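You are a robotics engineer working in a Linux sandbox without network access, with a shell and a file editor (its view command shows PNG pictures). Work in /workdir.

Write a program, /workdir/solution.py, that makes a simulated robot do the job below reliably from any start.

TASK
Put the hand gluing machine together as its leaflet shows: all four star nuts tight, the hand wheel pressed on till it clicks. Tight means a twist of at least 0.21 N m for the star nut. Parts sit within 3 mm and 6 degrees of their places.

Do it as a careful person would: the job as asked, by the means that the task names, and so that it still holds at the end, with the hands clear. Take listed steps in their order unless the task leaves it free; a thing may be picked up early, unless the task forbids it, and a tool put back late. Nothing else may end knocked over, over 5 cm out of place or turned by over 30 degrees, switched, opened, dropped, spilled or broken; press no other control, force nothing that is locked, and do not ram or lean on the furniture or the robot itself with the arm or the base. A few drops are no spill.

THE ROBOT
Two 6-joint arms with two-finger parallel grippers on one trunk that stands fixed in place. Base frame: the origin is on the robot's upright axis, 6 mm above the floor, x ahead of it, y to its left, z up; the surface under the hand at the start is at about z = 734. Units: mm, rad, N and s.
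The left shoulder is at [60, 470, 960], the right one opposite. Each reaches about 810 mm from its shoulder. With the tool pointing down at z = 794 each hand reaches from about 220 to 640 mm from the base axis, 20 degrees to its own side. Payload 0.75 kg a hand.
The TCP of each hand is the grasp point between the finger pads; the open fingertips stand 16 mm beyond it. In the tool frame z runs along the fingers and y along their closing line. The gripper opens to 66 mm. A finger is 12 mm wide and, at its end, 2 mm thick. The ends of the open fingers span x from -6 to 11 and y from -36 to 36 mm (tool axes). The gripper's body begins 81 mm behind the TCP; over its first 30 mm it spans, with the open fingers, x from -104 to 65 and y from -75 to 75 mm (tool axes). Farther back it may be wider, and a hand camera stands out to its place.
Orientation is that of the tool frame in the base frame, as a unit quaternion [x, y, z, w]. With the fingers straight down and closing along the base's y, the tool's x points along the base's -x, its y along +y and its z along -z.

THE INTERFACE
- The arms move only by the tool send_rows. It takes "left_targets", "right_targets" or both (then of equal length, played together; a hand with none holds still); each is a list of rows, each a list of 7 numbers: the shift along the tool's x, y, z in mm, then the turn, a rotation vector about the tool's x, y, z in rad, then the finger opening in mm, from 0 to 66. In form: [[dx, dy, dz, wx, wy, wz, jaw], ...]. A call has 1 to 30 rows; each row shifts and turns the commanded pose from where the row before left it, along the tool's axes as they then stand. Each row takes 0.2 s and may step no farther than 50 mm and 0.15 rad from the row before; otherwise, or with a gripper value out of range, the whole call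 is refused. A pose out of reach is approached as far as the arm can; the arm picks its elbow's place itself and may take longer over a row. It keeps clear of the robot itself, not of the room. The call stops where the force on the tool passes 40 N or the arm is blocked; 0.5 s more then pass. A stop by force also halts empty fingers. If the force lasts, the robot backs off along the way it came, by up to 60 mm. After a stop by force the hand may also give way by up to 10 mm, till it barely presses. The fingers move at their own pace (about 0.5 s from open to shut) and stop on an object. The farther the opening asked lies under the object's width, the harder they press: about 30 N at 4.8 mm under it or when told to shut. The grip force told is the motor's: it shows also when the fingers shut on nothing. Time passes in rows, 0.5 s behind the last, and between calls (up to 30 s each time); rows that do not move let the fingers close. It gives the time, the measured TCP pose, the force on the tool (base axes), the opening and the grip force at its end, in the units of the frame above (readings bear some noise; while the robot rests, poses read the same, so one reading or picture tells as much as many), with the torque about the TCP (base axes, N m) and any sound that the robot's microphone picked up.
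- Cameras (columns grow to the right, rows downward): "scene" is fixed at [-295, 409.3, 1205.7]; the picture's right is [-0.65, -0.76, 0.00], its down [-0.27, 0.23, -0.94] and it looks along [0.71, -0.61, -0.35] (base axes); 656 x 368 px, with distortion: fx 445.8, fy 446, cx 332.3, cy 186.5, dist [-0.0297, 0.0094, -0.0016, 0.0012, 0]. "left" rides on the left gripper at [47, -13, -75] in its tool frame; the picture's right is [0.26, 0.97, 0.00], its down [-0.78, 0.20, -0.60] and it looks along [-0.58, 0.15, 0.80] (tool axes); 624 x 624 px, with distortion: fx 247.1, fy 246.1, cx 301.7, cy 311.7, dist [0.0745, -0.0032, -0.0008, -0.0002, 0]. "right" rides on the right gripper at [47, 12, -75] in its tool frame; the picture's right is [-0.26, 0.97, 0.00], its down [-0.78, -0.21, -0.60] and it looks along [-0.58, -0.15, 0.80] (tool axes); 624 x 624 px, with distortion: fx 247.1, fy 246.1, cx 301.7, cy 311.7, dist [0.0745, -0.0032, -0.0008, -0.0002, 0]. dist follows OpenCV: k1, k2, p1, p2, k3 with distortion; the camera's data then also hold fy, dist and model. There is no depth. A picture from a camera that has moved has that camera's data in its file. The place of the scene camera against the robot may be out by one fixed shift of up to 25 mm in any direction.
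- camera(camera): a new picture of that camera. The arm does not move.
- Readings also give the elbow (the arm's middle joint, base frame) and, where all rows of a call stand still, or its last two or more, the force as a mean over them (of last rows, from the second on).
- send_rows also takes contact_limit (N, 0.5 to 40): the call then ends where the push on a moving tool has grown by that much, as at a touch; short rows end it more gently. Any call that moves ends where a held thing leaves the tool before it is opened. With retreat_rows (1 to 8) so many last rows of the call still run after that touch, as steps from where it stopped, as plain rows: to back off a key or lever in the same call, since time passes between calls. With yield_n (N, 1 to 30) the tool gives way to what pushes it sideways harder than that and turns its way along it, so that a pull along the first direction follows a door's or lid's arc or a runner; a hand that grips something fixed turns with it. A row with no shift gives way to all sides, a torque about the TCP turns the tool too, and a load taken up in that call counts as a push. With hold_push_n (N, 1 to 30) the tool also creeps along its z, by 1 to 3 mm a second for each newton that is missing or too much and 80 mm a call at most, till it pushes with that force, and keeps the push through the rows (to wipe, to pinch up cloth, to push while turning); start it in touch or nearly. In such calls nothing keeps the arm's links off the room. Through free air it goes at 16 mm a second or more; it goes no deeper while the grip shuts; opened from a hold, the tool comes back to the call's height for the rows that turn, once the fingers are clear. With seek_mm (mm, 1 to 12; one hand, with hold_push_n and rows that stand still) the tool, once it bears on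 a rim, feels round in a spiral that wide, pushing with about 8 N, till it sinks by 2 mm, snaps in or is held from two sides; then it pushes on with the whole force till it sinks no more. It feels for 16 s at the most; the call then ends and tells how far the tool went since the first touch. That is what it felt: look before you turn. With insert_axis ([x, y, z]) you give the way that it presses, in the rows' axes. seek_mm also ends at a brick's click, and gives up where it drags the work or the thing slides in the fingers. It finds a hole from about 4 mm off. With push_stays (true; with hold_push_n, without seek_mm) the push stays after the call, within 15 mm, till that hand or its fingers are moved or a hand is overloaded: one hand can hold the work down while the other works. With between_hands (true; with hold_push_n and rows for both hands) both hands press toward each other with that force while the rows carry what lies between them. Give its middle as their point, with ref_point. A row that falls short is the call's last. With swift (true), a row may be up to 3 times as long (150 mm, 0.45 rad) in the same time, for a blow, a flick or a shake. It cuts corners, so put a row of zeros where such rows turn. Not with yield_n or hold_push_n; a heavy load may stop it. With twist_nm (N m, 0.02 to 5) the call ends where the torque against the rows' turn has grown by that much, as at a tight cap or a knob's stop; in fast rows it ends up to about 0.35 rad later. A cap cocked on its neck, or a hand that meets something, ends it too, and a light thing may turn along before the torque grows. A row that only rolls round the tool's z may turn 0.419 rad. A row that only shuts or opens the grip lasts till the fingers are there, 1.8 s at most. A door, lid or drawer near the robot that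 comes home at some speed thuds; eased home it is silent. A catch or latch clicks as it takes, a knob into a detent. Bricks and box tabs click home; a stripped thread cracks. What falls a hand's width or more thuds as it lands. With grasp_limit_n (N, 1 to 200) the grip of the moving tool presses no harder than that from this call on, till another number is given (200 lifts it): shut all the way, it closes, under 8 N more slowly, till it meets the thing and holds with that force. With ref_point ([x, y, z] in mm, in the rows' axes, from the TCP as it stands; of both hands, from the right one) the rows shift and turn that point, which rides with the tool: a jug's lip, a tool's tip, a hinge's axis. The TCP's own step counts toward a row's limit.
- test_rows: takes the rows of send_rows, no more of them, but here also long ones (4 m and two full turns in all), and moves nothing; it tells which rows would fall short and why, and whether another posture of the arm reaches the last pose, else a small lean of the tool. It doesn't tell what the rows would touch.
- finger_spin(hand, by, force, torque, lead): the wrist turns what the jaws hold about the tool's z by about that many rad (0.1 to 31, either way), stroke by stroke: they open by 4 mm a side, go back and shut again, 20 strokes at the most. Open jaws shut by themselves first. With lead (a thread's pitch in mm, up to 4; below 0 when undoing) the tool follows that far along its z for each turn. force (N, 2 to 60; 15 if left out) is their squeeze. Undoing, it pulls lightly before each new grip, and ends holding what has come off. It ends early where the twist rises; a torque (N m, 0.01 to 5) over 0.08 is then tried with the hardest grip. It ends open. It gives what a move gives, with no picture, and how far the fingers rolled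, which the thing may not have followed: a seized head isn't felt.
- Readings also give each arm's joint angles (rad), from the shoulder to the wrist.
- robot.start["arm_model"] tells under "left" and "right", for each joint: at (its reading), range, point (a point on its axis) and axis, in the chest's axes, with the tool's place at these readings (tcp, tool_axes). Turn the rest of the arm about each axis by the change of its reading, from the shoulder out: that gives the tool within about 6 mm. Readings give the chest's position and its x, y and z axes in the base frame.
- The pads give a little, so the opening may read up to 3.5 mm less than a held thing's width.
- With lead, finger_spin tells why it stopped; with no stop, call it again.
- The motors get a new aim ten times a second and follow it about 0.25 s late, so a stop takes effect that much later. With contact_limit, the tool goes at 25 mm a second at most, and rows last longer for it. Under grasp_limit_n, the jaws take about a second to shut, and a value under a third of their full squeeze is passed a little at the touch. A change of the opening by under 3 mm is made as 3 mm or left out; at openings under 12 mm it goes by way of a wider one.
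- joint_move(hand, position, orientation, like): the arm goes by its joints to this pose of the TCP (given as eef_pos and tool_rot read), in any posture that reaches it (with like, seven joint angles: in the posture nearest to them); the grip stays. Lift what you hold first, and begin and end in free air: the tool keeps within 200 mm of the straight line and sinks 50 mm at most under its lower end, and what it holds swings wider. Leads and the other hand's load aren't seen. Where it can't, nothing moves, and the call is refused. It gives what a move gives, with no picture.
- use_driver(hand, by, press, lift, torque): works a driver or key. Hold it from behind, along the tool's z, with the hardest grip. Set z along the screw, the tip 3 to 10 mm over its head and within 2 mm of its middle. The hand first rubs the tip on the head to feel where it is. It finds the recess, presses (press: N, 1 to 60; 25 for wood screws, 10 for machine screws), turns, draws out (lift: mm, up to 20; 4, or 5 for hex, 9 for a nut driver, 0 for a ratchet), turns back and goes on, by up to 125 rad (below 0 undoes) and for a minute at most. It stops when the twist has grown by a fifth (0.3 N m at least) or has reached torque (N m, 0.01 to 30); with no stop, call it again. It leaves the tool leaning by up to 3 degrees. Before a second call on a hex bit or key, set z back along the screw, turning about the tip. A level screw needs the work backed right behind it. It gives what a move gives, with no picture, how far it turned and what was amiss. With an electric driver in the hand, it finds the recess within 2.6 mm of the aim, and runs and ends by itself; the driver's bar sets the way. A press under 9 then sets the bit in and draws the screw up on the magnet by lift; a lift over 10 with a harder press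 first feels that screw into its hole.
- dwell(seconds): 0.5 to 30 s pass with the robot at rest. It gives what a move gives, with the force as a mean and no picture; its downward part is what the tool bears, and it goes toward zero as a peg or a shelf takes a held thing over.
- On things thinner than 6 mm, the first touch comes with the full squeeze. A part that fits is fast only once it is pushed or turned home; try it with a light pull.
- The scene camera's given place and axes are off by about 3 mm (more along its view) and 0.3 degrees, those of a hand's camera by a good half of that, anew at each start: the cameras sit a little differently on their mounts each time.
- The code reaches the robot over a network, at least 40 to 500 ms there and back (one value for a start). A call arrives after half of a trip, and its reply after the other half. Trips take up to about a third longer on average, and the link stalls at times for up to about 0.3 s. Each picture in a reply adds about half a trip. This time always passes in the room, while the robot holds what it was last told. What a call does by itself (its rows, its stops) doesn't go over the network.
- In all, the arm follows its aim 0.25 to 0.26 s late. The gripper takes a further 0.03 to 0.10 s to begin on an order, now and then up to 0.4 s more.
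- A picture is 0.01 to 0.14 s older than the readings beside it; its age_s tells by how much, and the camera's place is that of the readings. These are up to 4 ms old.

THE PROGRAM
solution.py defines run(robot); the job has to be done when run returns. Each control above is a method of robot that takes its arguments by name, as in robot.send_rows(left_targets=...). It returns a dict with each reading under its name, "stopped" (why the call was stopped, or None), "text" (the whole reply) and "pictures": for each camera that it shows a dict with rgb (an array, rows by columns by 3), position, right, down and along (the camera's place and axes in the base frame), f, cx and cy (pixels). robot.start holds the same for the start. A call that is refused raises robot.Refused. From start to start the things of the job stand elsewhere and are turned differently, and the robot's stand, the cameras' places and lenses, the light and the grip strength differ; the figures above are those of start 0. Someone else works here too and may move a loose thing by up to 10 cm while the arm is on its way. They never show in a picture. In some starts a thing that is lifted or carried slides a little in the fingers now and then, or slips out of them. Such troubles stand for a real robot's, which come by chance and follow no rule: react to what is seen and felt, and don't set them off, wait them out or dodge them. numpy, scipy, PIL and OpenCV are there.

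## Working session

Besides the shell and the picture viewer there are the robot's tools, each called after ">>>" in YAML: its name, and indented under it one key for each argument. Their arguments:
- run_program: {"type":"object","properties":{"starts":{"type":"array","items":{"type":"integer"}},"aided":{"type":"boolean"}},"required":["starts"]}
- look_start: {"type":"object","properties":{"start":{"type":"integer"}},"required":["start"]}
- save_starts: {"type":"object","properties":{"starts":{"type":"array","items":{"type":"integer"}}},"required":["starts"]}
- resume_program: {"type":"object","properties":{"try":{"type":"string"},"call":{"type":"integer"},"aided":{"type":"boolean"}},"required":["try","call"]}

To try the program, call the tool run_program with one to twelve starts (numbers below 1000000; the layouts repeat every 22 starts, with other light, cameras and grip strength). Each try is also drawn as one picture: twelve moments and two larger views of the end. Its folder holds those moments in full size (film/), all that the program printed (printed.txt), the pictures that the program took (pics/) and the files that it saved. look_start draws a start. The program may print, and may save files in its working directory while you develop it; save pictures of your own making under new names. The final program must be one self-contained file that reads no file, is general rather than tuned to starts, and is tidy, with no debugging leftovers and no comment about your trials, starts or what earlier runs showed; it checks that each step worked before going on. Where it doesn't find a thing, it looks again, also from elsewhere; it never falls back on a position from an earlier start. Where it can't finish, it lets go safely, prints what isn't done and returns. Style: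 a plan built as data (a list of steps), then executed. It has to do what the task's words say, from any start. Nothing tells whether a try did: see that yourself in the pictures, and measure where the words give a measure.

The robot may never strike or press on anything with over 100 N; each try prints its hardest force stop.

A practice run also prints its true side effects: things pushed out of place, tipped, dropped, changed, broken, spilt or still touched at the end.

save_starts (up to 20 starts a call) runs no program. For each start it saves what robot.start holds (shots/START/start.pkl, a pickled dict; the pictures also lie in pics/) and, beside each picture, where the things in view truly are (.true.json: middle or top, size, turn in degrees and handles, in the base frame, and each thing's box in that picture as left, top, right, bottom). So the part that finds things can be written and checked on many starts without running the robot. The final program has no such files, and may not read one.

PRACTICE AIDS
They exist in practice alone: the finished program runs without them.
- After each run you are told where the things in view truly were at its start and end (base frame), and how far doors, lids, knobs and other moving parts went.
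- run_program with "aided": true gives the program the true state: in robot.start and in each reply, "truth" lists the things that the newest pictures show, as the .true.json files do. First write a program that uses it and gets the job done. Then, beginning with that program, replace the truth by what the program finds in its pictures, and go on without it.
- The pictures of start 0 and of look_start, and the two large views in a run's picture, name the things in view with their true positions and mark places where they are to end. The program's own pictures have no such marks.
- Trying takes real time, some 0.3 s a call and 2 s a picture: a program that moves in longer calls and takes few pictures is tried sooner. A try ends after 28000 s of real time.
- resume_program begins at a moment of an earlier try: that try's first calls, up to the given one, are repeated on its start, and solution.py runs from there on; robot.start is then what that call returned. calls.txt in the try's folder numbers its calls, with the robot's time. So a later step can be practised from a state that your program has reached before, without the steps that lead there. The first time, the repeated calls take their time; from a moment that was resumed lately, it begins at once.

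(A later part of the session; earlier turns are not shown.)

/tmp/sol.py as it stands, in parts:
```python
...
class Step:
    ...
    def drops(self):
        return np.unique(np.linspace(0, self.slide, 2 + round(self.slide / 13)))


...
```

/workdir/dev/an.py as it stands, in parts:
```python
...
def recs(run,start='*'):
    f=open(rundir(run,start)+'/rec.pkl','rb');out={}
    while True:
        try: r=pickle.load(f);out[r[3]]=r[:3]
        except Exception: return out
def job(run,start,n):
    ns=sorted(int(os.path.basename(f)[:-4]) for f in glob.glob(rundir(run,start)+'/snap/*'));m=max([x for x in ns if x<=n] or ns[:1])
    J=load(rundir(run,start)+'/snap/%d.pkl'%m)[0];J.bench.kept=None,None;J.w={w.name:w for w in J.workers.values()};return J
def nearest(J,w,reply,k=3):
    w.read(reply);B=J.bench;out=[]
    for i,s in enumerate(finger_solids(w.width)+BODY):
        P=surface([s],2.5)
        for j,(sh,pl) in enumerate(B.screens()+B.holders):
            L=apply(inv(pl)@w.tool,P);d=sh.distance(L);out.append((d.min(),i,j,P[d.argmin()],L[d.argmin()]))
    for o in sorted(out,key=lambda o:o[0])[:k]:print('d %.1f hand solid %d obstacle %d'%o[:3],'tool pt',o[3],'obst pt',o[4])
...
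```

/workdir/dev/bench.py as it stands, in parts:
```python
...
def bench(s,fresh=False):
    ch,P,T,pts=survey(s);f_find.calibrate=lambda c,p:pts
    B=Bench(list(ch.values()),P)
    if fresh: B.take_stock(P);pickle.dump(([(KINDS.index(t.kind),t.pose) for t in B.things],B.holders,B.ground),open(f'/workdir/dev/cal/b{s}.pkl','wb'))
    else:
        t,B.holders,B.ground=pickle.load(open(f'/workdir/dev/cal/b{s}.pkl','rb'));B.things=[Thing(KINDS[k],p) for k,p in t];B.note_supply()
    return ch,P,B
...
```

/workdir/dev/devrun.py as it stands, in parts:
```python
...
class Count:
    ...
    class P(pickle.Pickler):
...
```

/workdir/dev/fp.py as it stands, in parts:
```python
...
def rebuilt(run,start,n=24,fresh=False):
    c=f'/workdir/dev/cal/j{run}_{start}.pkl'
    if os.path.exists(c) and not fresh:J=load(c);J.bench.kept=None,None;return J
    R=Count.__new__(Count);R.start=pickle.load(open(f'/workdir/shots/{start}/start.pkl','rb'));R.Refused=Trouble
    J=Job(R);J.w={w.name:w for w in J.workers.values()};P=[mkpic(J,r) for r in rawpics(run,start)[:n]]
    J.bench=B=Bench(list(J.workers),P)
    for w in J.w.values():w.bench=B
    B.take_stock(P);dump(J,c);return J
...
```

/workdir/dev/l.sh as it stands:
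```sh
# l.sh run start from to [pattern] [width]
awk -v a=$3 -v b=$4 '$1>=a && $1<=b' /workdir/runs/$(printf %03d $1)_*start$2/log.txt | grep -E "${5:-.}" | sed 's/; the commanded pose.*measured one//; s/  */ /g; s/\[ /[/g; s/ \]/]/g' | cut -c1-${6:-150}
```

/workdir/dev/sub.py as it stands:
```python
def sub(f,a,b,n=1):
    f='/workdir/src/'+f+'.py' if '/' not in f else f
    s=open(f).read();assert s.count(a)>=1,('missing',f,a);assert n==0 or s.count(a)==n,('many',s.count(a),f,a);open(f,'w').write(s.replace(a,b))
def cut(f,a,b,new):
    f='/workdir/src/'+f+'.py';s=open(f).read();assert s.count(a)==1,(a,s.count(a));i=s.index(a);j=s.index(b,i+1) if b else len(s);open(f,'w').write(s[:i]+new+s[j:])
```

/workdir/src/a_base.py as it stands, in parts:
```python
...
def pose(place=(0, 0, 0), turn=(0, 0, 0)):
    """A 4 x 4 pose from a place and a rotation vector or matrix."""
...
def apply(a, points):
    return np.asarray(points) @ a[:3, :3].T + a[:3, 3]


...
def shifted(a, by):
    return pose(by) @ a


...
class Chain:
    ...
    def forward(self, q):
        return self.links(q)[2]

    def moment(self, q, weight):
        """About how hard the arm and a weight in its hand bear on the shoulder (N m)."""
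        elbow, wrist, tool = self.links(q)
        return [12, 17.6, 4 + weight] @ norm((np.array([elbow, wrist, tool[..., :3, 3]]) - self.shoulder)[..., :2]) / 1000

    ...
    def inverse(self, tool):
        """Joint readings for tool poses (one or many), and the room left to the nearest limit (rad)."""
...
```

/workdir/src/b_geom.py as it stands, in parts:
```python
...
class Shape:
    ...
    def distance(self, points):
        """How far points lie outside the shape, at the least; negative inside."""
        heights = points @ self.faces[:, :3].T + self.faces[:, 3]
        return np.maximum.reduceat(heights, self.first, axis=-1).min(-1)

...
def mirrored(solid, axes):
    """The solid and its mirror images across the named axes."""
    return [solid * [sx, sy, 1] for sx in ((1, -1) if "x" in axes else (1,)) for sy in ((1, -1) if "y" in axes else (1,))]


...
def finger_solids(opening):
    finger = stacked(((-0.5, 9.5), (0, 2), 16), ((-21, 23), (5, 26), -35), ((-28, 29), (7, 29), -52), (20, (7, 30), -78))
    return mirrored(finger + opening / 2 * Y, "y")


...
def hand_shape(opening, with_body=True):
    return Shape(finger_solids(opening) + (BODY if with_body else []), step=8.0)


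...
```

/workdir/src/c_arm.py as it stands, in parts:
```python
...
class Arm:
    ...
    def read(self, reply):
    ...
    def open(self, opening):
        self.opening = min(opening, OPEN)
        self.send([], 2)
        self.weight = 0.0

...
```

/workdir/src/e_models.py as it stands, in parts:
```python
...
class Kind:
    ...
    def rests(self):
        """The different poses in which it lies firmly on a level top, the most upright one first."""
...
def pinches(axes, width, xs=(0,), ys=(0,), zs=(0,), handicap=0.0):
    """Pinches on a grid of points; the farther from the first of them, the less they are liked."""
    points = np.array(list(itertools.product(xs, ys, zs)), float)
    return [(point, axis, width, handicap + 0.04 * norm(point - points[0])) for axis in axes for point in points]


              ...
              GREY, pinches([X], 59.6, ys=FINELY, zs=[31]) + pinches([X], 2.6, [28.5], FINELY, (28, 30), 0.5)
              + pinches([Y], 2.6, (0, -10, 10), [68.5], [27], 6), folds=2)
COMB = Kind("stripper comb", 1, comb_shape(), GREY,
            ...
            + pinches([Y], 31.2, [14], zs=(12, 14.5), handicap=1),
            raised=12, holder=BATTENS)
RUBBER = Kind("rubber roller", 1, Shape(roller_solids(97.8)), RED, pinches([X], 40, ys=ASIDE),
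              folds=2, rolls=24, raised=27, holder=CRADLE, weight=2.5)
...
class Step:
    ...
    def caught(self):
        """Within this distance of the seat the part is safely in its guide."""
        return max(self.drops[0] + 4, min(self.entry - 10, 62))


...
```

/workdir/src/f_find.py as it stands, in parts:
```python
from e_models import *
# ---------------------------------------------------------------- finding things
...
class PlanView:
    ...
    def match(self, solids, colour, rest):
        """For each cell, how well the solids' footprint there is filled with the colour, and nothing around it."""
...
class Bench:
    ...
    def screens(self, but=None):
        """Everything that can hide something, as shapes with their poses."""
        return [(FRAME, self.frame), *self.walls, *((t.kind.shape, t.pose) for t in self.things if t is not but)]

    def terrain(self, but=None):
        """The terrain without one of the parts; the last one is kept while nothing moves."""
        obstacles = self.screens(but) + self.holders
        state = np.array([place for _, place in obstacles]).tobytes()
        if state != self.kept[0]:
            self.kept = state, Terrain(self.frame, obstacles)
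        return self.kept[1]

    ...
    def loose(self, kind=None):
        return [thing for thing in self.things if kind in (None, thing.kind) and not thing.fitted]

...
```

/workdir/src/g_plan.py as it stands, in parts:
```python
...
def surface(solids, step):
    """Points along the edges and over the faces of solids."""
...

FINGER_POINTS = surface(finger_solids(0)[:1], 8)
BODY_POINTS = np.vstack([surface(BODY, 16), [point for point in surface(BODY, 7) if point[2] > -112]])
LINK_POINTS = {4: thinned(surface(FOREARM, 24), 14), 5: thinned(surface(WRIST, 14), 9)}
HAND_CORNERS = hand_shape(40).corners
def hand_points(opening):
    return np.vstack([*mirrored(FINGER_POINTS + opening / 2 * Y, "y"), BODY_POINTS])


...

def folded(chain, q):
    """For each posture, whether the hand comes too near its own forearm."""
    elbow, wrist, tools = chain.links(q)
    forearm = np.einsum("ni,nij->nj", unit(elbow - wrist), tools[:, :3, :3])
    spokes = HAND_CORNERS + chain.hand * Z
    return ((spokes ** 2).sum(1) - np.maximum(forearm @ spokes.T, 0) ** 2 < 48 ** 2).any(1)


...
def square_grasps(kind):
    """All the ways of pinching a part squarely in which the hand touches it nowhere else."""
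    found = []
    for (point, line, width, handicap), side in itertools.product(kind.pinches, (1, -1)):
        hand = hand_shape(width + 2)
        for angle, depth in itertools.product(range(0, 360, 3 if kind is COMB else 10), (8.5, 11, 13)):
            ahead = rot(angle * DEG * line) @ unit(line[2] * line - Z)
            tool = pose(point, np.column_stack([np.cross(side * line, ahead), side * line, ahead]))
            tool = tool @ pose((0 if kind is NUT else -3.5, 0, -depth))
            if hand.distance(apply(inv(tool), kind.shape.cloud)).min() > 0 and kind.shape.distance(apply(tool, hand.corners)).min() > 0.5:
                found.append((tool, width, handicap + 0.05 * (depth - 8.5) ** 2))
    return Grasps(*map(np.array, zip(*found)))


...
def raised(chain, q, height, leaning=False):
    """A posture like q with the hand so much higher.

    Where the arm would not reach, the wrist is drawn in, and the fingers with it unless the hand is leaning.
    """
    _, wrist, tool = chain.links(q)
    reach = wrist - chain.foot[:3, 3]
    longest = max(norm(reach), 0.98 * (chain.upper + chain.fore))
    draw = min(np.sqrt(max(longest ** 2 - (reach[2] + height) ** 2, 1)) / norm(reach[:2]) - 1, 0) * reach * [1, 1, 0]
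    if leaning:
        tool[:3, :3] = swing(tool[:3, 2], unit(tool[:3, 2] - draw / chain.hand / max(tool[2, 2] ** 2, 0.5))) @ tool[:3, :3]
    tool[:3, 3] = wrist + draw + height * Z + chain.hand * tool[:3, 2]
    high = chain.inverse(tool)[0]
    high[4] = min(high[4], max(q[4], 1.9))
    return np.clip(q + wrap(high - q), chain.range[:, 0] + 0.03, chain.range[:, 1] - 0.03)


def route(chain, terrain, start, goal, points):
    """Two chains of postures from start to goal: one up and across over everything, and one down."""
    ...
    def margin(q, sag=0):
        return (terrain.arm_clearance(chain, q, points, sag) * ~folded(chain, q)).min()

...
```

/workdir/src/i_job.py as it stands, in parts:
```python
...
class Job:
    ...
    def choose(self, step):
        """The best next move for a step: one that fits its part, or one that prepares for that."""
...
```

```bash
cd /workdir/dev; bash l.sh 38 309 520 545 '' 170 | head -50; cat > /tmp/e.py <<'E'
from an import *
np.set_printoptions(precision=2)
J=job(38,309,541);B=J.bench;w=J.w['right'];print(w.goal,w.tool[:3,3],w.tool[:3,2],J.worker.name)
J.failed=J.failed[:1];m=J.choose(J.steps[0]);c=w.chain
print([(t.kind.name,apply(inv(B.frame),t.middle).round()) for t in B.loose()])
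tool=m.origin@m.grasp.tools
for op in (36,66):
  try:route(c,B.terrain(),w.goal,c.inverse(shifted(tool,36*Z))[0],hand_points(op+3));print(op,'ok')
  except Trouble:
    f=sys.exc_info()[2].tb_next.tb_frame.f_locals
    print(op,f['start'],f['goal'],[[int(x[1]) for x in f['ladder'](f[k])] for k in('start','goal')],[f['margin'](f[k][None]) for k in('start','goal')],folded(c,np.array([f['start'],f['goal']])))
E
OMP_NUM_THREADS=1 PYTHONPATH=.:$PYTHONPATH python /tmp/e.py
```

```text
 520 measure rubber spring [0.4 -0.6 0.6 -0.1 -0. -0.] 0.81
 520 SNAP
 521 > 18 [-2.5 0.7 -0.4 -8.1 3.5 8.] F [6.2 -0.5 1.7] w 29.9 
 521 MOVE rubber spring on the right pad right cost 1.6 drop 0 [0. -3.5 23. -0. -0. -90.] t 883.7
 522 > 15 [1.7 0.9 1.3 -2.4 0.3 -1.2] F [-3. -6.5 0.5] w 35.8 
 523 > 3 [0.9 0.7 1.4 -2.2 0.6 -1.1] F [0.4 1. 1.9] w 35.8 
 524 measure rubber spring [-0.6 -1.9 0. -0. -0. 0.2] 0.07
 524 TROUBLE the rubber spring is not where it was
 525 > 1 [0. 0. 0. 0. 0. 0.] F [0.1 2. 2.3] w 35.8 
 526 > 5 [-0.3 0.4 -1.1 4.5 -0.8 -0.] F [-0.7 -1.1 -3.8] w 35.8 
 528 > 26 [-1.9 -0.1 -0.9 -5.6 -3.8 -1.4] F [-7.3 -5.7 -0.5] w 35.8 
 531 > 8 [2. -1.1 2.6 4.2 4.1 1.8] F [3.6 6.6 -1.3] w 65.8 
 532 > 3 [-0.2 0.6 -1.1 -0.3 -5.3 3.6] F [-0.1 1.1 2.2] w 65.8 
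 534 > 17 [-0.9 0.7 -0.7 -1.9 -2.5 6.9] F [4.8 3.3 -1.7] w 65.8 
 535 > 3 [-0.6 0.1 0.8 0.6 5.7 -7.7] F [2.1 0. 2.3] w 65.8 
 537 > 13 [0.4 -1.5 -0.1 6.2 2.4 -5.2] F [1.3 5.9 0.4] w 65.8 
 538 > 5 [0.5 0.7 0. -1.8 -5.3 0.3] F [-0.5 1.6 2.2] w 65.8 
 540 > 24 [-0.9 1.3 -0.3 -1.9 -0.6 7.9] F [-4.9 -13.3 0.] w 65.8 
 541 SEARCH rubber spring [274.2 -66.4 737.5] [355. -100.6 737.8] [0. -0.1 10.] 0.88 0.52
 541 SNAP
 541 MOVE rubber spring on the right pad right cost 3.1 drop 0 [0. -5.4 22.2 7.9 7.9 -89.8] t 969.6
 541 TROUBLE there is no free way for the arm
 542 > 1 [0.5 0.5 -0.2 1.9 1.2 -3.4] F [-3.3 -8.1 -0.9] w 34.9 
 543 > 5 [0.3 0.1 0.4 1.4 -3. -6.8] F [-0.8 -2.2 -3.4] w 34.9 
 543 SNAP
 543 MOVE rubber spring on the right pad right cost 3.9 drop 0 [0. 3.5 25. -23.5 -23.5 -87.8] t 978.0
 543 TROUBLE there is no free way for the arm
 544 > 1 [0. 0. 0.1 0.1 -0. -0.] F [-1.2 -2.3 -3.8] w 34.9 
 545 > 5 [0.1 0.6 2.2 2.8 0.4 -4.3] F [2.6 9.2 -0.4] w 34.9 
 545 SNAP
 545 MOVE rubber spring on the right pad right cost 4.5 drop 0 [0. 11. 19.7 -31.3 31.3 86.] t 981.6
 545 TROUBLE there is no free way for the arm
[ 1.24  1.03  0.68 -0.24  1.78  2.8 ] [272.49   6.04 830.63] [ 0.09 -0.37 -0.93] right
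[('stripper comb', array([  -8., -344.,   21.])), ('feed plate', array([-95., 316.,  21.])), ('bridge bar', array([ 23., 212.,   5.])), ('bridge bar', array([-52., 392.,   5.])), ('hand wheel', array([-140., -312.,   34.])), ('star nut', array([-66., 185.,   9.])), ('star nut', array([-131., -237.,    9.])), ('star nut', array([-146.,  158.,    9.])), ('star nut', array([-109., -134.,    9.])), ('rubber spring', array([-120.,   33.,    8.]))]
36 [ 1.24  1.03  0.68 -0.24  1.78  2.8 ] [ 0.95  0.57  1.7  -0.17  0.76 -2.45] [[0, 0, 0, 0, 0, 0, 0, 0, 0], [0, 20, 20, 20, 20, 20, 20, 20, 20]] [np.float64(0.0), np.float64(20.0)] [ True False]
66 [ 1.24  1.03  0.68 -0.24  1.78  2.8 ] [ 0.95  0.57  1.7  -0.17  0.76 -2.45] [[0, 0, 0, 0, 0, 0, 0, 0, 0], [0, 20, 20, 20, 20, 20, 20, 20, 20]] [np.float64(0.0), np.float64(20.0)] [ True False]
```

```bash
cd /workdir/dev; bash l.sh 38 307 219 230 '' 150 | head -30; echo; bash l.sh 38 135 1135 1168 '' 150 | head -70; cat > /tmp/e.py <<'E'
from an import *
for s,n0,ns in ((307,219,(228,)),(135,1135,(1144,1156))):
  R=recs(38,s)
  for n in ns:
    J=job(38,s,n+2);w=J.w['right'];print(s,n,[(i+3,t.kind.name) for i,t in enumerate(J.bench.things) if t.kind in(WHEEL,STEEL,RUBBER)],len(J.bench.screens()));nearest(J,w,R[n][2]);print(w.angles,R[n][2]['text'][:0])
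E
OMP_NUM_THREADS=1 PYTHONPATH=.:$PYTHONPATH python /tmp/e.py
```

```text
 219 frame [-0.2 -0.3 0.9 -0. 0. -0.1] 0.76
 219 SEAT trough [0.1 -0. 0. -0.7 1.6 -0.5] 0.90
 219 SNAP
 219 MOVE steel roller in the lower blocks right cost 6.8 drop 0 [0. -14.5 11.5 -15.7 -15.7 -89.] t 397.4
 220 > 20 [-2.3 -2.3 -2. -5.5 14. 2.3] F [7.3 3. 0.] w 50.3 
 221 > 11 [1.2 1.8 2.2 6.5 -5.9 2.6] F [0.9 -0.4 3.] w 50.3 
 222 measure steel roller [-0.8 -0.5 0.8 -0.1 0.1 0.] 0.78
 223 > 4 [0.4 0. 0.9 -2.3 -4.6 -3.4] F [1.2 0.6 2.] w 50.3 
 224 measure steel roller [0.5 0.2 -0.5 -0.1 0.1 -0.] 0.78
 224 settle [0. 0.1 -1.4 1.3 6.4 3.1]
 225 > 6 [2.6 1.4 8.9 6.4 -10.4 15.1] F [-9.8 -6.7 12.7] w 50.3 
 225 settle [-2.7 -1.4 -8.9 -6.1 10.3 -15.]
 226 > 1 [3. 1.3 8.8 3. -19.4 10.8] F [-12.8 -7. 17.6] w 50.3 
 226 settle [-3.2 -1.3 -8.8 -4.6 11.9 -16.7]
 227 > 1 [1.5 0.7 8.5 -5.4 -8. 7.3] F [-12.8 -8.3 17.2] w 50.3 
 227 settle [-1.6 -0.5 -8.5 4.2 -0.5 -13.6]
 228 > 1 [1. 0.4 8.3 1.4 -6.8 4.2] F [-11. -8.2 20.3] w 50.3 
 228 TROUBLE the fingers did not get round the steel roller
 229 > 1 [-2.1 -0.9 -0.2 -3.6 17. -12.7] F [-4.7 -3.7 12.3] w 50.3 
 230 > 5 [-5.2 -2. -5. -3.8 29.4 -33.6] F [4.2 1.2 -3.6] w 50.3 
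 230 SNAP
 230 MOVE steel roller in the lower blocks right cost 7.2 drop 0 [0. 15.4 10.2 -7.9 7.9 89.8] t 418.1

1135 frame [0. -0.1 0.2 0.1 -0.3 0.1] 0.76
1135 SEAT feed plate [-0.5 -0.4 1.4 0.3 -0.7 0.] 0.86
1135 SNAP
1135 MOVE hand wheel clicked onto the shaft right cost 2.0 drop 4 [0. -0.5 11.5 15.7 -15.7 89.] t 2106.6
1136 > 17 [1.2 0.3 4.6 -6. -5.9 6.6] F [3.9 0.7 1.1] w 65.7 
1137 > 9 [-0.6 -0.3 -0.2 4.7 7.8 -0.8] F [1.4 -0.4 2.3] w 65.7 
1138 measure hand wheel [0.6 0.2 -0.7 0.1 -1.1 1.4] 0.66
1139 > 4 [0.7 0.6 0.6 -1.1 -1.8 -7.1] F [1.2 -0.7 2.8] w 65.7 
1140 measure hand wheel [0. 0.2 0.2 0.4 -1.4 -0.5] 0.70
1140 settle [-0.7 -0.4 -0.4 7. -23.6 -1.9]
1141 > 8 [-1. -1.5 22.7 -13.9 19.7 2.6] F [1.3 0.6 2.9] w 65.7 ["right hand out of reach, approached as far as the arm can: row 3 (row 3: the arm woul
1141 settle [0.6 -0.8 -23.4 0.5 -16. -4.7]
1142 > 1 [0.3 0.9 20.9 31.9 -12.9 -0.3] F [1.2 0.8 3.6] w 65.7 ["right hand out of reach, approached as far as the arm can: row 1 (row 1: the arm woul
1142 settle [0.8 -0.9 -22. 0.5 -18. -3.3]
1143 > 1 [-4. -1.6 18.7 -2.1 10.7 -0.] F [-2.9 0.5 1.7] w 65.7 
1143 settle [5.4 1.1 -19.6 29.9 -41.3 -3.1]
1144 > 1 [-1.3 0.2 18.3 0.1 4.2 4.9] F [-3. -1.2 0.9] w 65.7 
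1144 TROUBLE the fingers did not get round the hand wheel
1145 > 1 [-1.5 -0.9 12.5 -4.5 12.1 1.5] F [-1. 0.6 -4.6] w 65.7 
1146 > 5 [8.2 -1.2 17.8 -4.9 -19.4 -6.1] F [-0.3 0.5 -4.5] w 65.7 
1146 SNAP
1146 MOVE hand wheel clicked onto the shaft right cost 6.2 drop 4 [0. -1.2 13.4 15.7 -15.7 89.] t 2123.3
1148 > 3 [-4. 2.2 -12. -10.3 -2.5 3.8] F [3.9 0.1 -1.6] w 65.7 
1149 > 5 [-0.7 1. 1.4 3.3 -2. 3.2] F [0.8 -0.9 3.1] w 65.7 
1150 measure hand wheel [-0. 0.1 -0.4 0. -0.4 -0.3] 0.73
1151 > 4 [0.4 0. 0. 1.2 3.8 -5.7] F [1.2 0.2 2.9] w 65.7 
1152 measure hand wheel [-0.1 -0.1 0.3 0. -0.4 -0.1] 0.74
1152 settle [-0.5 -0.1 0.3 -1.4 -10. 4.1]
1153 > 7 [-0. -2.4 26.5 -13.4 13.3 -4.1] F [2.2 0.9 2.8] w 65.7 ["right hand out of reach, approached as far as the arm can: row 2 (row 2: the arm wou
1153 settle [-0.5 -0.1 -27.4 -1.4 -9. 1.6]
1154 > 1 [2.1 0.2 26.2 35.8 -25.6 -5.6] F [0.6 -0.4 3.5] w 65.7 ["right hand out of reach, approached as far as the arm can: row 1 (row 1: the arm wou
1154 settle [-0.5 -0.1 -27.4 -1.4 -9. 1.6]
1155 > 1 [-4.5 -0.3 23.9 1.1 7.9 -1.3] F [-2.4 -0.9 1.2] w 65.7 
1155 settle [6.6 -0.3 -25. 29.1 -43.9 -3.3]
1156 > 1 [-1.6 0.2 23.3 5. 3.7 -2.2] F [-1.9 -0.9 0.7] w 65.7 
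1156 TROUBLE the fingers did not get round the hand wheel
1157 > 1 [-3. -0.5 18.5 -6.4 8.5 0.6] F [-0.3 -0.1 -4.5] w 65.7 
1158 > 5 [5.4 -2.6 21.8 -7. -15.9 -0.9] F [0.1 -0.4 -4.8] w 65.7 
1158 SNAP
1158 MOVE hand wheel clicked onto the shaft right cost 7.2 drop 4 [1.9 -7.7 10.9 7.9 23.5 -90.5] t 2136.7
1160 > 25 [-1. 4.6 -11.2 -21.8 11.5 18.8] F [-3.1 1.3 0.6] w 65.7 
1161 > 3 [0.4 0.6 0. -3.1 -0.2 -0.5] F [1.8 -0.9 2.5] w 65.7 
1162 measure hand wheel [0.5 0.4 -0.1 0.2 0.2 1.3] 0.62
1163 > 4 [-0.8 -0.4 0. 5.5 1.8 -2.3] F [1.4 0.4 2.8] w 65.7 
1164 measure hand wheel [0. -0.1 0. 0.1 0.3 0.1] 0.61
1164 settle [0.8 0.4 0. -4.2 4.4 4.3]
1165 > 5 [-1.8 -0.4 0.3 -1. 8.1 -0.1] F [-3.3 1.1 2.5] w 65.7 
1165 settle [1.8 0.3 -0.2 0.3 -8. -0.]
1166 > 1 [0.6 -0.8 -0.4 -1.1 -4.3 2.4] F [-2.3 0. 1.2] w 65.7 
1166 settle [-0.5 0.9 0.5 2.5 4.7 -0.6]
1167 > 1 [0.8 -0.5 -0.4 -2.5 -3.8 0.5] F [-1.8 -0.9 1.1] w 65.7 
1167 settle [-0.7 0.5 0.5 1.3 4.9 0.4]
1168 gripped 54.2 55.0 [-0.7 0.7 0.1 -0.3 -0.1 -0.1]
307 228 [(4, 'rubber roller'), (6, 'steel roller'), (13, 'hand wheel')] 23
d 2.5 hand solid 2 obstacle 0 tool pt [-16.3  74.2 -76.1] obst pt [ 12.7 -91.5 141. ]
d 3.3 hand solid 1 obstacle 6 tool pt [  9.5 -25.1  16. ] obst pt [-23.1 -12.3   1.4]
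d 7.3 hand solid 0 obstacle 6 tool pt [ 9.5 25.1 16. ] obst pt [ 27.2 -12.    1.3]
[ 0.3  0.7  1.7  0.5  0.6 -0.4] 
135 1144 [(3, 'hand wheel'), (7, 'steel roller'), (10, 'rubber roller')] 23
d 5.7 hand solid 1 obstacle 3 tool pt [  2.8 -32.9  16. ] obst pt [30.8  2.7 13.5]
d 9.1 hand solid 0 obstacle 2 tool pt [-23.   59.7 -40. ] obst pt [ 189.1 -400.9  843.9]
d 9.6 hand solid 0 obstacle 3 tool pt [ 9.5 32.9 16. ] obst pt [-34.9  -3.9  14.1]
[ 0.   0.   2.7  0.6  0.6 -2.2] 
135 1156 [(3, 'hand wheel'), (7, 'steel roller'), (10, 'rubber roller')] 23
d 7.6 hand solid 1 obstacle 3 tool pt [  9.5 -32.9  16. ] obst pt [30.2 -4.8 18.2]
d 8.9 hand solid 0 obstacle 2 tool pt [-17.3  58.9 -35. ] obst pt [ 188.9 -404.9  843.8]
d 10.4 hand solid 0 obstacle 3 tool pt [ 9.5 33.9 16. ] obst pt [-36.4  -4.6  21.2]
[ 0.  -0.   2.7  0.5  0.6 -2.2] 
```

```bash
cd /workdir/dev; bash l.sh 38 135 1141 1141 '>' 400; bash l.sh 38 307 1507 1539 '' 150 | grep -v settle| head -50; cat > /tmp/e.py <<'E'
from an import *
np.set_printoptions(precision=2)
R=recs(38,135);J=job(38,135,1146);w=J.w['right'];print([t.middle for t in J.bench.loose()],w.chain.berth,w.chain.range)
for n in (1139,1141,1142,1153,1165):
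    w.read(R[n][2]);T=w.chain.forward(w.angles-w.chain.offset);P=apply(T,hand_shape(66).cloud);x,y,z=P.T
    a=np.min([172-x,606-abs(y),831-z],0);b=np.minimum(106-np.hypot(x-60,abs(y)-470),900-z)
    print(n,w.angles,T[:3,3],'platform %.1f'%a.max(),P[a.argmax()],'foot %.1f'%b.max(),P[b.argmax()],hand_shape(66).cloud[b.argmax()])
R=recs(38,307);J=job(38,307,1507);w=J.w['right'];l=J.w['left']
for n in (1519,1520,1525):
    if R[n][0]!='camera':nearest(J,w,R[n][2]);print(n,w.angles,w.chain.moment(w.angles,0),R[n][2]['text'][-250:],'\n',np.array(R[n][1]['right_targets'])[:9])
E
OMP_NUM_THREADS=1 PYTHONPATH=.:$PYTHONPATH python /tmp/e.py
```

```text
1141 > 8 [-1. -1.5 22.7 -13.9 19.7 2.6] F [1.3 0.6 2.9] w 65.7 ["right hand out of reach, approached as far as the arm can: row 3 (row 3: the arm would meet the robot's body; short by 5.0 mm and 0.0 rad)"]
1507 frame [0.5 -0.1 1.1 -0.1 -0.2 0.] 0.73
1507 SEAT stripper comb [-1.1 -0.5 1.1 -0.3 0. 0.1] 0.76
1507 SNAP
1507 MOVE feed plate on the front pins right cost 4.9 drop 4 [-24.5 61.6 19.8 46.6 -0. -173.9] t 2631.7
1509 > 33 [0.5 -1.7 -2.4 -15.2 -2. 6.6] F [-3.2 -6.2 1.6] w 15.5 
1510 > 5 [0. 1.1 2.5 12. 1.3 -2.4] F [1.4 1.5 2.8] w 15.5 
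1511 measure feed plate [0.5 0.1 -0.3 0.3 -0.1 -0.3] 0.82
1512 > 4 [0.1 0.3 0.8 0.1 -1.1 2.6] F [-2.4 -6.4 1.8] w 15.5 
1513 measure feed plate [-0.2 -0.2 0.2 -0. -0.1 0.] 0.82
1514 > 4 [-1.5 -1.2 -0.4 -0.2 -1.2 -0.2] F [-1.2 -1.9 3.7] w 15.5 
1515 > 1 [-1.2 -0.9 -1.3 -7.4 5.4 -0.5] F [-4.8 -7.9 3.1] w 15.5 
1516 > 1 [-0.9 0.4 -0. -0.1 -1.6 0.9] F [-2.1 -5.1 3.4] w 15.5 
1517 gripped 4.4 4.5 [0.3 -0.8 0.5 -0.3 0.4 0.]
1518 > 6 [-0.8 -2.6 -15.8 -20.9 12.6 1.4] F [0.2 1. -6.1] w 4.4 
1519 in hand [-0. -0.3 -0. 0.1 -0.4 0.2] 0.84 
1520 STOP stopped in row 7 (right hand): the arm was blocked [-3.4, -7.9, -1.9] 4.4 [297. 126. 773.7]
1520 TROUBLE the right arm was stopped: stopped in row 7 (right hand): the arm was blocked
1521 > 1 [4.1 6.5 8.3 37.4 -19. -11.8] F [6.5 11.2 -6.8] w 4.4 ['stops so far: 1']
1522 > 5 [5.4 8.2 9.1 43. -23.9 -13.6] F [2.2 2.1 -5.7] w 4.4 ['stops so far: 1']
1523 in hand [-0.1 -0.1 0.2 0.2 -0.1 0.] 0.80 
1525 STOP stopped in row 6 (right hand): the arm was blocked [1.4, 4.2, -2.3] 4.4 [317.9 115.1 846.7]
1525 TROUBLE the right arm was stopped: stopped in row 6 (right hand): the arm was blocked
1526 > 1 [3.5 -6.9 -3.3 -19. 12.3 -1.7] F [1.4 4.2 -6.2] w 4.4 ['stops so far: 2']
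1527 > 5 [4.6 -4.8 -0.2 -6. 7.2 0.3] F [0.6 2.8 -5.3] w 4.4 ['stops so far: 2']
1528 in hand [-0.1 -0.1 0.2 0.1 0. 0.] 0.78 
1530 > 7 [-10.1 -2.3 -14.3 -29.4 16.3 12.7] F [3.4 8. -6.2] w 4.4 ['stops so far: 2']
1531 > 5 [-0.5 -0.4 -2.3 1.8 -0.6 -2.] F [-1.4 -2. 0.3] w 4.4 ['stops so far: 2']
1532 in hand [-0.1 0.2 -0.3 -0.2 -0.2 0.1] 0.84 
1533 > 4 [0.8 1.8 0.5 10.3 -8.7 -2.1] F [-3.2 -4.1 -0.7] w 4.4 ['stops so far: 2']
1534 > 1 [0.4 0.3 -0.7 2. 1.1 4.1] F [-3.2 -5.1 -0.7] w 4.4 ['stops so far: 2']
1535 > 3 [1.9 0.6 2. 6.5 -3. -2.3] F [-1. -2.7 0.2] w 4.4 ['stops so far: 2']
1536 > 1 [0.3 0.1 -0.3 -1.8 0. -3.4] F [1.2 1.6 -4.7] w 4.4 ['stops so far: 2']
1538 > 6 [1.2 1.5 -0.4 6.5 -6.7 0.7] F [3. 5.4 -3.4] w 18.5 ['stops so far: 2']
1539 measure feed plate [0.5 1. -0.6 0.1 -0.1 -0.4] 0.82
1539 SNAP
1539 MOVE feed plate on the front pins right cost 2.3 drop 0 [-14.5 61.6 23.4 0. -10. 0.] t 2683.7
[array([ 252.54, -402.17,  768.7 ])] 12 [[-3.05  3.05]
 [-1.82  1.22]
 [ 0.03  3.11]
 [-3.05  3.05]
 [-1.83  2.2 ]
 [-3.05  3.05]]
1139 [-0.02 -0.03  2.68  0.58  0.63 -2.27] [ 244.86 -407.98  809.71] platform -14.5 [ 186.48 -410.48  844.81] foot -10.4 [ 174.62 -449.78  901.19] [ -4.  75. -97.]
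1141 [-0.02 -0.    2.69  0.63  0.6  -2.33] [ 243.56 -406.86  803.89] platform -11.4 [ 183.1  -410.14  842.38] foot -8.5 [ 172.75 -449.88  894.37] [ -4.  75. -97.]
1142 [-0.02  0.01  2.69  0.64  0.59 -2.34] [ 243.36 -406.66  802.46] platform -11.0 [ 182.97 -409.88  841.06] foot -8.5 [ 172.67 -449.63  893.05] [ -4.  75. -97.]
1153 [-0.03 -0.04  2.7   0.63  0.61 -2.33] [ 244.21 -408.31  809.46] platform -12.9 [ 184.87 -410.65  842.92] foot -6.8 [ 171.09 -450.5   898.47] [ -4.  75. -97.]
1165 [-0.05  0.19  2.58  0.52  0.67  0.9 ] [ 245.2  -416.17  780.87] platform -19.2 [ 191.24 -418.09  847.76] foot -22.0 [ 186.65 -451.52  862.97] [  4. -75. -76.]
d 3.5 hand solid 0 obstacle 3 tool pt [ 9.5  4.2 16. ] obst pt [-26.55  64.1   20.06]
d 6.3 hand solid 1 obstacle 3 tool pt [ 8.5 -2.2 16. ] obst pt [-28.57  70.2   19.25]
d 16.8 hand solid 0 obstacle 25 tool pt [-0.8   4.55 15.25] obst pt [-35.96  61.82  16.45]
1520 [1.12 1.07 0.84 0.35 0.91 2.19] 16.14319039296909 rn about the tool's z of: [0.873, -5.236]
chest position: [0.2, 0.1, 960.0]
chest axes: [[1.0, 0.0, 0.0], [0.0, 1.0, 0.0], [0.0, 0.0, 1.0]]
stops so far: 1
stopped in row 7 (right hand): the arm was blocked; the commanded pose is now the measured one 
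 [[  1.98   1.03   0.39  -0.     0.    -0.     0.  ]
 [ 13.34  -0.28 -20.73   0.     0.    -0.     0.  ]
 [ -1.01   0.44  -6.21  -0.    -0.01  -0.08   0.  ]
 [ -1.13   0.37  -6.19  -0.    -0.01  -0.08   0.  ]
 [ -1.35   1.47  -5.22  -0.01  -0.01  -0.1    0.  ]
 [ -1.56   1.35  -5.19  -0.01  -0.01  -0.1    0.  ]
 [ -1.85   1.16  -5.25  -0.    -0.01  -0.1    0.  ]
 [ -2.04   0.98  -5.22  -0.    -0.01  -0.1    0.  ]
 [ -2.27   0.71  -5.26  -0.    -0.01  -0.1    0.  ]]
d 33.6 hand solid 4 obstacle 19 tool pt [ -80.54   24.   -100.38] obst pt [-52.29  65.58  24.83]
d 36.6 hand solid 4 obstacle 16 tool pt [-116.   24. -117.] obst pt [-74.63  27.02  36.28]
d 39.6 hand solid 4 obstacle 0 tool pt [-116.   24. -117.] obst pt [-74.63 111.02 178.28]
1525 [1.08 1.   0.72 0.3  1.14 2.27] 16.157158837176944 rn about the tool's z of: [0.698, -5.236]
chest position: [0.2, 0.1, 960.0]
chest axes: [[1.0, 0.0, 0.0], [0.0, 1.0, 0.0], [0.0, 0.0, 1.0]]
stops so far: 2
stopped in row 6 (right hand): the arm was blocked; the commanded pose is now the measured one 
 [[  6.47   0.71 -11.5    0.     0.    -0.     0.  ]
 [ 12.29   2.53 -21.99   0.     0.    -0.     0.  ]
 [ 18.27   3.71 -33.07   0.     0.    -0.     0.  ]
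 [  5.51  11.11 -31.02  -0.    -0.     0.01   0.  ]
 [-19.57  14.21 -10.38  -0.    -0.01   0.02   0.  ]
 [-19.33  14.71 -10.13  -0.    -0.01   0.02   0.  ]
 [-18.48  13.61 -12.23  -0.01  -0.01   0.02   0.  ]
 [-18.23  14.12 -12.01  -0.01  -0.01   0.02   0.  ]
 [-18.8   12.02 -12.26  -0.01  -0.     0.02   0.  ]]
```

```bash
cd /workdir/dev; cat > t35.py <<'E'
# force and lag after the lift, by kind
import glob,re,collections,numpy as np
S=collections.defaultdict(list)
for f in sorted(glob.glob('/workdir/runs/03[2-9]*/log.txt')+glob.glob('/workdir/runs/02[67]*/log.txt')):
    L=open(f).read().split('\n');k=None
    for i,l in enumerate(L):
        m=re.match(r'\s*(\d+) MOVE (trough|\w+ \w+)',l)
        if m:k=m[2]
        if 'DRIVE' in l:k=None
        if 'gripped' in l and k and '>' in L[i+1]:
            a,b=re.findall(r'\[([-\d. ]+)\]',L[i+1])[:2];S[k].append([float(a.split()[2]),float(b.split()[2])])
for k,v in S.items():v=np.array(v);print('%15s'%k,len(v),'miss z %.1f sd %.1f min %.1f   Fz %.1f sd %.1f'%(np.median(v[:,0]),v[:,0].std(),v[:,0].min(),np.median(v[:,1]),v[:,1].std()))
E
python t35.py; bash l.sh 38 121 148 200 '' 150 | grep -v "settle\|>"| head -50
```

```text
  bearing block 252 miss z -6.0 sd 2.6 min -14.4   Fz -5.6 sd 0.7
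         trough 77 miss z -2.9 sd 1.4 min -6.5   Fz -5.5 sd 0.7
  rubber roller 48 miss z -3.3 sd 2.8 min -11.4   Fz -7.0 sd 0.6
   steel roller 63 miss z -1.9 sd 6.5 min -34.8   Fz -9.1 sd 0.9
   pressure pad 115 miss z -1.8 sd 2.1 min -11.8   Fz -3.6 sd 0.6
  rubber spring 103 miss z -1.6 sd 2.0 min -7.8   Fz -3.5 sd 0.7
     bridge bar 152 miss z -4.2 sd 2.3 min -13.7   Fz -4.7 sd 0.6
       star nut 172 miss z -2.0 sd 1.8 min -12.4   Fz -3.9 sd 0.7
  stripper comb 45 miss z -5.3 sd 1.8 min -10.1   Fz -6.0 sd 0.4
     feed plate 41 miss z -8.2 sd 3.1 min -15.8   Fz -6.4 sd 0.5
     hand wheel 38 miss z -1.9 sd 1.4 min -4.6   Fz -4.8 sd 0.7
 148 frame [-0.6 0.3 0.5 -0.1 -0.1 -0.1] 0.76
 148 SEAT trough [-0.5 -1.1 -0.3 -0.4 0.7 -0.] 0.80
 148 SNAP
 148 MOVE steel roller in the lower blocks right cost 2.6 drop 0 [0. -6.2 13.4 -7.9 -7.9 -89.8] t 259.0
 151 measure steel roller [0.2 0.3 0.2 -0. 0.3 -0.1] 0.74
 153 measure steel roller [-0. 0.1 0.1 0.1 -0. -0.] 0.74
 155 gripped 39.3 40 [-0.1 -0.5 -0.3 0.1 -0.1 0.2]
 157 in hand [-0.5 0. -0.9 -0.1 0.1 -0.2] 0.69 
 160 in hand [-0. 0. 0.1 -0.1 -0.1 0.] 0.76 
 160 frame [-0.4 0.1 0.4 -0. 0. 0.] 0.73
 164 in hand [-0.2 -0. -0.1 -0.1 0.1 -0.] 0.79 
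 164 frame [-0. -0.1 0. 0. -0.1 0.] 0.77
 167 insert 0 lag 3.4 at 10.2 [1.4 1.4 10.2 0.4 -0.5 0.2]
 168 insert 0 lag 5.5 at 8.3 [1.2 1.7 8.3 0.2 -0.5 0.2]
 169 insert 0 lag 4.8 at 5.7 [0.9 1.6 5.7 0.2 -0.4 0.1]
 170 insert 0 lag 7.3 at 5.6 [1.1 1.7 5.6 0.2 -0.4 0.]
 171 insert 1 lag 7.4 at 5.6 [1. 1.6 5.6 0.3 -0.8 0.2]
 172 insert 2 lag 7.2 at 5.4 [1.3 2.1 5.4 0.2 -0.4 0.1]
 173 insert 3 lag 7.4 at 5.4 [1.2 2.1 5.4 0.2 -0.4 0.1]
 174 insert 4 lag 7.4 at 5.4 [1.3 2.1 5.4 0.2 -0.4 0.1]
 175 insert 5 lag 7.4 at 5.3 [1.3 2.5 5.3 0.2 -0.4 0.1]
 176 insert 6 lag 7.5 at 5.5 [1.3 2.3 5.5 0.3 -0.6 0.1]
 177 insert 7 lag 7.3 at 5.3 [1.4 2.5 5.3 0.2 -0.6 0.1]
 178 insert 8 lag 7.5 at 5.4 [1.2 2.4 5.4 0.2 -0.6 0.1]
 179 insert 9 lag 7.4 at 5.4 [1.2 2.4 5.4 0.5 -0.9 0.2]
 180 insert 10 lag 7.3 at 5.2 [1.4 2.8 5.2 -0. -0.1 0.3]
 181 insert 11 lag 7.6 at 5.4 [1.1 2.6 5.4 0.3 -0.9 0.2]
 181 TROUBLE the steel roller stuck on its way in
 188 in hand [0.2 0.1 -0.4 0. 3. 0.4] 0.77 
 191 in hand [0.5 -0.1 2.3 0.1 -0.5 -0.1] 0.71 
 198 measure steel roller [-2. 1.5 -0.9 0.3 -0. -0.2] 0.47
 198 TROUBLE the steel roller is not where it was
```

```bash
cd /workdir/dev; cat > /tmp/e.py <<'E'
from sub import *
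sub('g_plan','''def folded(chain, q):
    """For each posture, whether the hand comes too near its own forearm."""''','''def folded(chain, q, gap=48):
    """For each posture, whether the hand comes too near the axis of its own forearm."""''')
sub('g_plan','''** 2 < 48 ** 2).any(1)''','''** 2 < gap ** 2).any(1)''')
sub('g_plan','''* ~folded(chain, q)).min()''','''* ~folded(chain, q, 46)).min()''')
sub('g_plan','''    high[4] = min(high[4], max(q[4], 1.9))
''','''    high[4] = min(high[4], max(q[4], 1.9))
    while folded(chain, high[None], 47)[0]:
        high[4] -= 0.02
''')
sub('e_models','''        return max(self.drops[0] + 4, min(self.entry - 10, 62))''','''        return max(self.drops[0] + 4, self.entry / 2, min(self.entry - 10, 62))''')
sub('e_models','''            raised=12, holder=BATTENS)
RUBBER''','''            raised=12, holder=BATTENS, weight=2)
RUBBER''')
sub('e_models','''             raised=12, holder=BATTENS)
STEEL''','''             raised=12, holder=BATTENS, weight=2.5)
STEEL''')
E
PYTHONPATH=.:$PYTHONPATH python /tmp/e.py; sed -n 1,60p ../src/b_geom.py; cat > /tmp/e.py <<'E'
from an import *
for k in KINDS:
    t=time.time();G=square_grasps(k);t=time.time()-t;bad=[]
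    for g,w in zip(G.tools,G.widths):
        pts=np.vstack([np.linspace(f[i],f[i+4],30) for f in finger_solids(w+2) for i in range(4)])
        bad.append(k.shape.distance(apply(g,pts)).min()<0)
    bad=np.array(bad);print(k.name,len(bad),bad.sum(),'%.1fs'%t,sorted(set(np.degrees(np.arccos(np.clip(-G.tools[bad,2,2],-1,1))).round().tolist()))[:40])
print(finger_solids(0)[0])
E
OMP_NUM_THREADS=1 PYTHONPATH=.:$PYTHONPATH python /tmp/e.py
```

```text
from a_base import *
# ---------------------------------------------------------------- shapes

DIRECTIONS = np.array([rot(2.4 * n * Z) @ [np.sqrt(1 - z * z), 0, z] for n, z in enumerate(np.linspace(-1, 1, 240))])


class Shape:
    """A union of convex solids, each given by its corners, with round holes (middle, normal, radius)."""

    def __init__(self, solids, holes=(), step=2.0):
        self.solids, self.corners = solids, np.vstack(solids)
        self.low, self.high = self.corners.min(0), self.corners.max(0)
        self.middle = (self.low + self.high) / 2
        self.radius = norm(self.corners - self.middle).max()
        hulls = [ConvexHull(solid) for solid in solids]
        faces = [np.unique(hull.equations.round(4), axis=0) for hull in hulls]
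        self.faces = np.vstack(faces)
        self.first = np.cumsum([0] + [len(f) for f in faces[:-1]])
        edges = np.concatenate([self.hull_edges(hull, step) for hull in hulls])
        point, _, one, other = edges.transpose(1, 0, 2)
        free = (self.distance(point + 0.3 * one - 0.1 * other) > 0) & (self.distance(point + 0.3 * other - 0.1 * one) > 0)
        self.edges = np.concatenate([edges[free]] + [self.hole_edges(*hole) for hole in holes])
        self.cloud = thinned(np.vstack([self.corners, point]), 4.0)

    @staticmethod
    def hull_edges(hull, step):
        """Samples along a solid's edges: point, direction, and the normals of the two faces that meet."""
        found = []
        for i, k in itertools.product(range(len(hull.simplices)), range(3)):
            one, other = hull.equations[[i, hull.neighbors[i, k]], :3]
            if hull.neighbors[i, k] > i and one @ other < 0.995:
                a, b = hull.points[np.delete(hull.simplices[i], k)]
                count = max(1, int(norm(b - a) / step))
                found += [(a + (b - a) * (n + 0.5) / count, unit(b - a), one, other) for n in range(count)]
        return np.array(found)

    @staticmethod
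    def hole_edges(middle, normal, radius):
        spokes = rot(np.outer(np.arange(24) * 15 * DEG, normal)) @ X
        return np.array([(middle + radius * s, np.cross(normal, s), normal, normal) for s in spokes])

    def distance(self, points):
        """How far points lie outside the shape, at the least; negative inside."""
        heights = points @ self.faces[:, :3].T + self.faces[:, 3]
        return np.maximum.reduceat(heights, self.first, axis=-1).min(-1)

    def hides(self, eye, points):
        """Whether the shape stands between the eye and each of the points."""
        at_eye = self.faces[:, :3] @ eye + self.faces[:, 3]
        rate = (points - eye) @ self.faces[:, :3].T + 1e-9
        cross = -at_eye / rate
        enter = np.maximum.reduceat(np.where(rate < 0, cross, 0), self.first, axis=1)
        leave = np.minimum.reduceat(np.where(rate > 0, cross, 1), self.first, axis=1)
        return (enter < leave).any(1)

    def outline(self, eye):
        """The edges that show from the eye: points, directions and outward directions."""
        point, along, one, other = self.edges.transpose(1, 0, 2)
        view = unit(eye - point)
        front, back = (view * one).sum(1), (view * other).sum(1)
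trough 5716 1188 1.5s [110.0, 120.0, 130.0, 140.0, 150.0, 160.0, 170.0, 180.0]
stripper comb 2251 183 0.7s [81.0, 84.0, 87.0, 90.0, 93.0, 96.0, 99.0, 102.0, 105.0, 108.0, 135.0, 138.0, 141.0, 144.0, 147.0, 150.0, 153.0, 156.0, 159.0, 162.0, 165.0, 168.0, 171.0, 174.0]
rubber roller 1180 0 0.7s []
feed plate 544 194 0.2s [130.0, 140.0, 150.0, 160.0, 170.0, 180.0]
steel roller 1988 0 1.3s []
bridge bar 3024 0 0.3s []
rubber spring 432 0 0.0s []
bearing block 2160 0 0.3s []
hand wheel 648 0 0.1s []
pressure pad 1728 0 0.2s []
star nut 432 0 0.1s []
[[ -0.5   0.   16. ]
 [ -0.5   2.   16. ]
 [  9.5   0.   16. ]
 [  9.5   2.   16. ]
 [-21.    5.  -35. ]
 [-21.   26.  -35. ]
 [ 23.    5.  -35. ]
 [ 23.   26.  -35. ]
 [-28.    7.  -52. ]
 [-28.   29.  -52. ]
 [ 29.    7.  -52. ]
 [ 29.   29.  -52. ]
 [-20.    7.  -78. ]
 [-20.   30.  -78. ]
 [ 20.    7.  -78. ]
 [ 20.   30.  -78. ]]
```

```bash
cd /workdir/dev; cat > /tmp/e.py <<'E'
from sub import *
sub('g_plan','''        hand = hand_shape(width + 2)
''','''        hand, fingers = hand_shape(width + 2), np.vstack(mirrored(FINGER_EDGES + (width / 2 + 1) * Y, "y"))
''')
sub('g_plan','''kind.shape.distance(apply(tool, hand.corners)).min() > 0.5:''','''kind.shape.distance(apply(tool, fingers)).min() > 0.5:''')
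sub('g_plan','''FINGER_POINTS = surface(finger_solids(0)[:1], 8)
''','''FINGER_POINTS = surface(finger_solids(0)[:1], 8)
FINGER_EDGES = np.vstack(np.linspace(finger_solids(0)[0][:4], finger_solids(0)[0][4:8], 28))
''')
sub('e_models','''              + pinches([Y], 2.6, (0, -10, 10), [68.5], [27], 6), folds=2)''','''              + pinches([Y], 2.6, (0, -10, 10), [68.5], [27], 6) + pinches([X], 59.6, ys=(0, -45, 45), zs=[12], handicap=3), folds=2)''')
E
PYTHONPATH=.:$PYTHONPATH python /tmp/e.py; cat > /tmp/e.py <<'E'
from fp import *
for k in KINDS:
    t=time.time();G=square_grasps(k);print(k.name,len(G.tools),'%.1fs'%(time.time()-t),end='; ')
print()
J=rebuilt(36,304);B=J.bench
for k in (TROUGH,COMB,PLATE):
  t=B.loose(k)[0];n=next(i for i,s in enumerate(PLAN) if s.kind is k);J.steps=PLAN[n:];old=t.pose
  for r in k.rests[k is not WHEEL:]:
   for yaw in (0.4,2):
    t.pose=pose((330,-560,B.table),yaw*Z)@r;o=''
    for J.tries in range(5):
        m=J.choose(PLAN[n])
        if not np.isfinite(m.cost):o+='X';break
        o+='%s %.0f%s w%.0f z%s '%(m.thing.kind.name[:3],m.cost,'~'*m.grasp.rough,m.grasp.widths,m.target[2,:3]);m.thing.pose=m.target
        if m.step:break
    print(k.name,r[2,:3],o)
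  t.pose=old
E
OMP_NUM_THREADS=1 PYTHONPATH=.:$PYTHONPATH python /tmp/e.py
```

```text
trough 5132 1.9s; stripper comb 2070 0.9s; rubber roller 1180 0.7s; feed plate 348 0.2s; steel roller 1988 1.4s; bridge bar 3024 0.3s; rubber spring 432 0.0s; bearing block 2160 0.4s; hand wheel 648 0.2s; pressure pad 1728 0.2s; star nut 432 0.1s; 
trough [1. 0. 0.] tro 11 w3 z[0. 0. 1.] tro 3 w3 z[0. 0. 1.] 
trough [1. 0. 0.] tro 11 w3 z[0. 0. 1.] tro 3 w3 z[0. 0. 1.] 
trough [ 0.  1. -0.] tro 5 w60 z[0. 0. 1.] tro 3 w3 z[0. 0. 1.] 
trough [ 0.  1. -0.] tro 5 w60 z[0. 0. 1.] tro 3 w3 z[0. 0. 1.] 
trough [-0. -0. -1.] tro 14 w60 z[ 0.  1. -0.] tro 5 w60 z[0. 0. 1.] tro 3 w3 z[0. 0. 1.] 
trough [-0. -0. -1.] tro 14 w60 z[ 0.  1. -0.] tro 5 w60 z[0. 0. 1.] tro 3 w3 z[0. 0. 1.] 
stripper comb [-1.   0.  -0.2] str 88 w31 z[-1.   0.  -0.2] str 88 w31 z[-1.   0.  -0.2] str 88 w31 z[-1.   0.  -0.2] str 88 w31 z[-1.   0.  -0.2] str 88 w31 z[-1.   0.  -0.2] 
stripper comb [-1.   0.  -0.2] str 88 w31 z[-1.   0.  -0.2] str 88 w31 z[-1.   0.  -0.2] str 88 w31 z[-1.   0.  -0.2] str 88 w31 z[-1.   0.  -0.2] str 88 w31 z[-1.   0.  -0.2] 
stripper comb [ 0.3  0.  -1. ] X
stripper comb [ 0.3  0.  -1. ] X
feed plate [1. 0. 0.] fee 7 w4 z[0. 0. 1.] fee 2 w4 z[0. 0. 1.] 
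feed plate [1. 0. 0.] fee 5 w4 z[0. 0. 1.] fee 2 w4 z[0. 0. 1.] 
feed plate [-0. -0. -1.] X
feed plate [-0. -0. -1.] X
```

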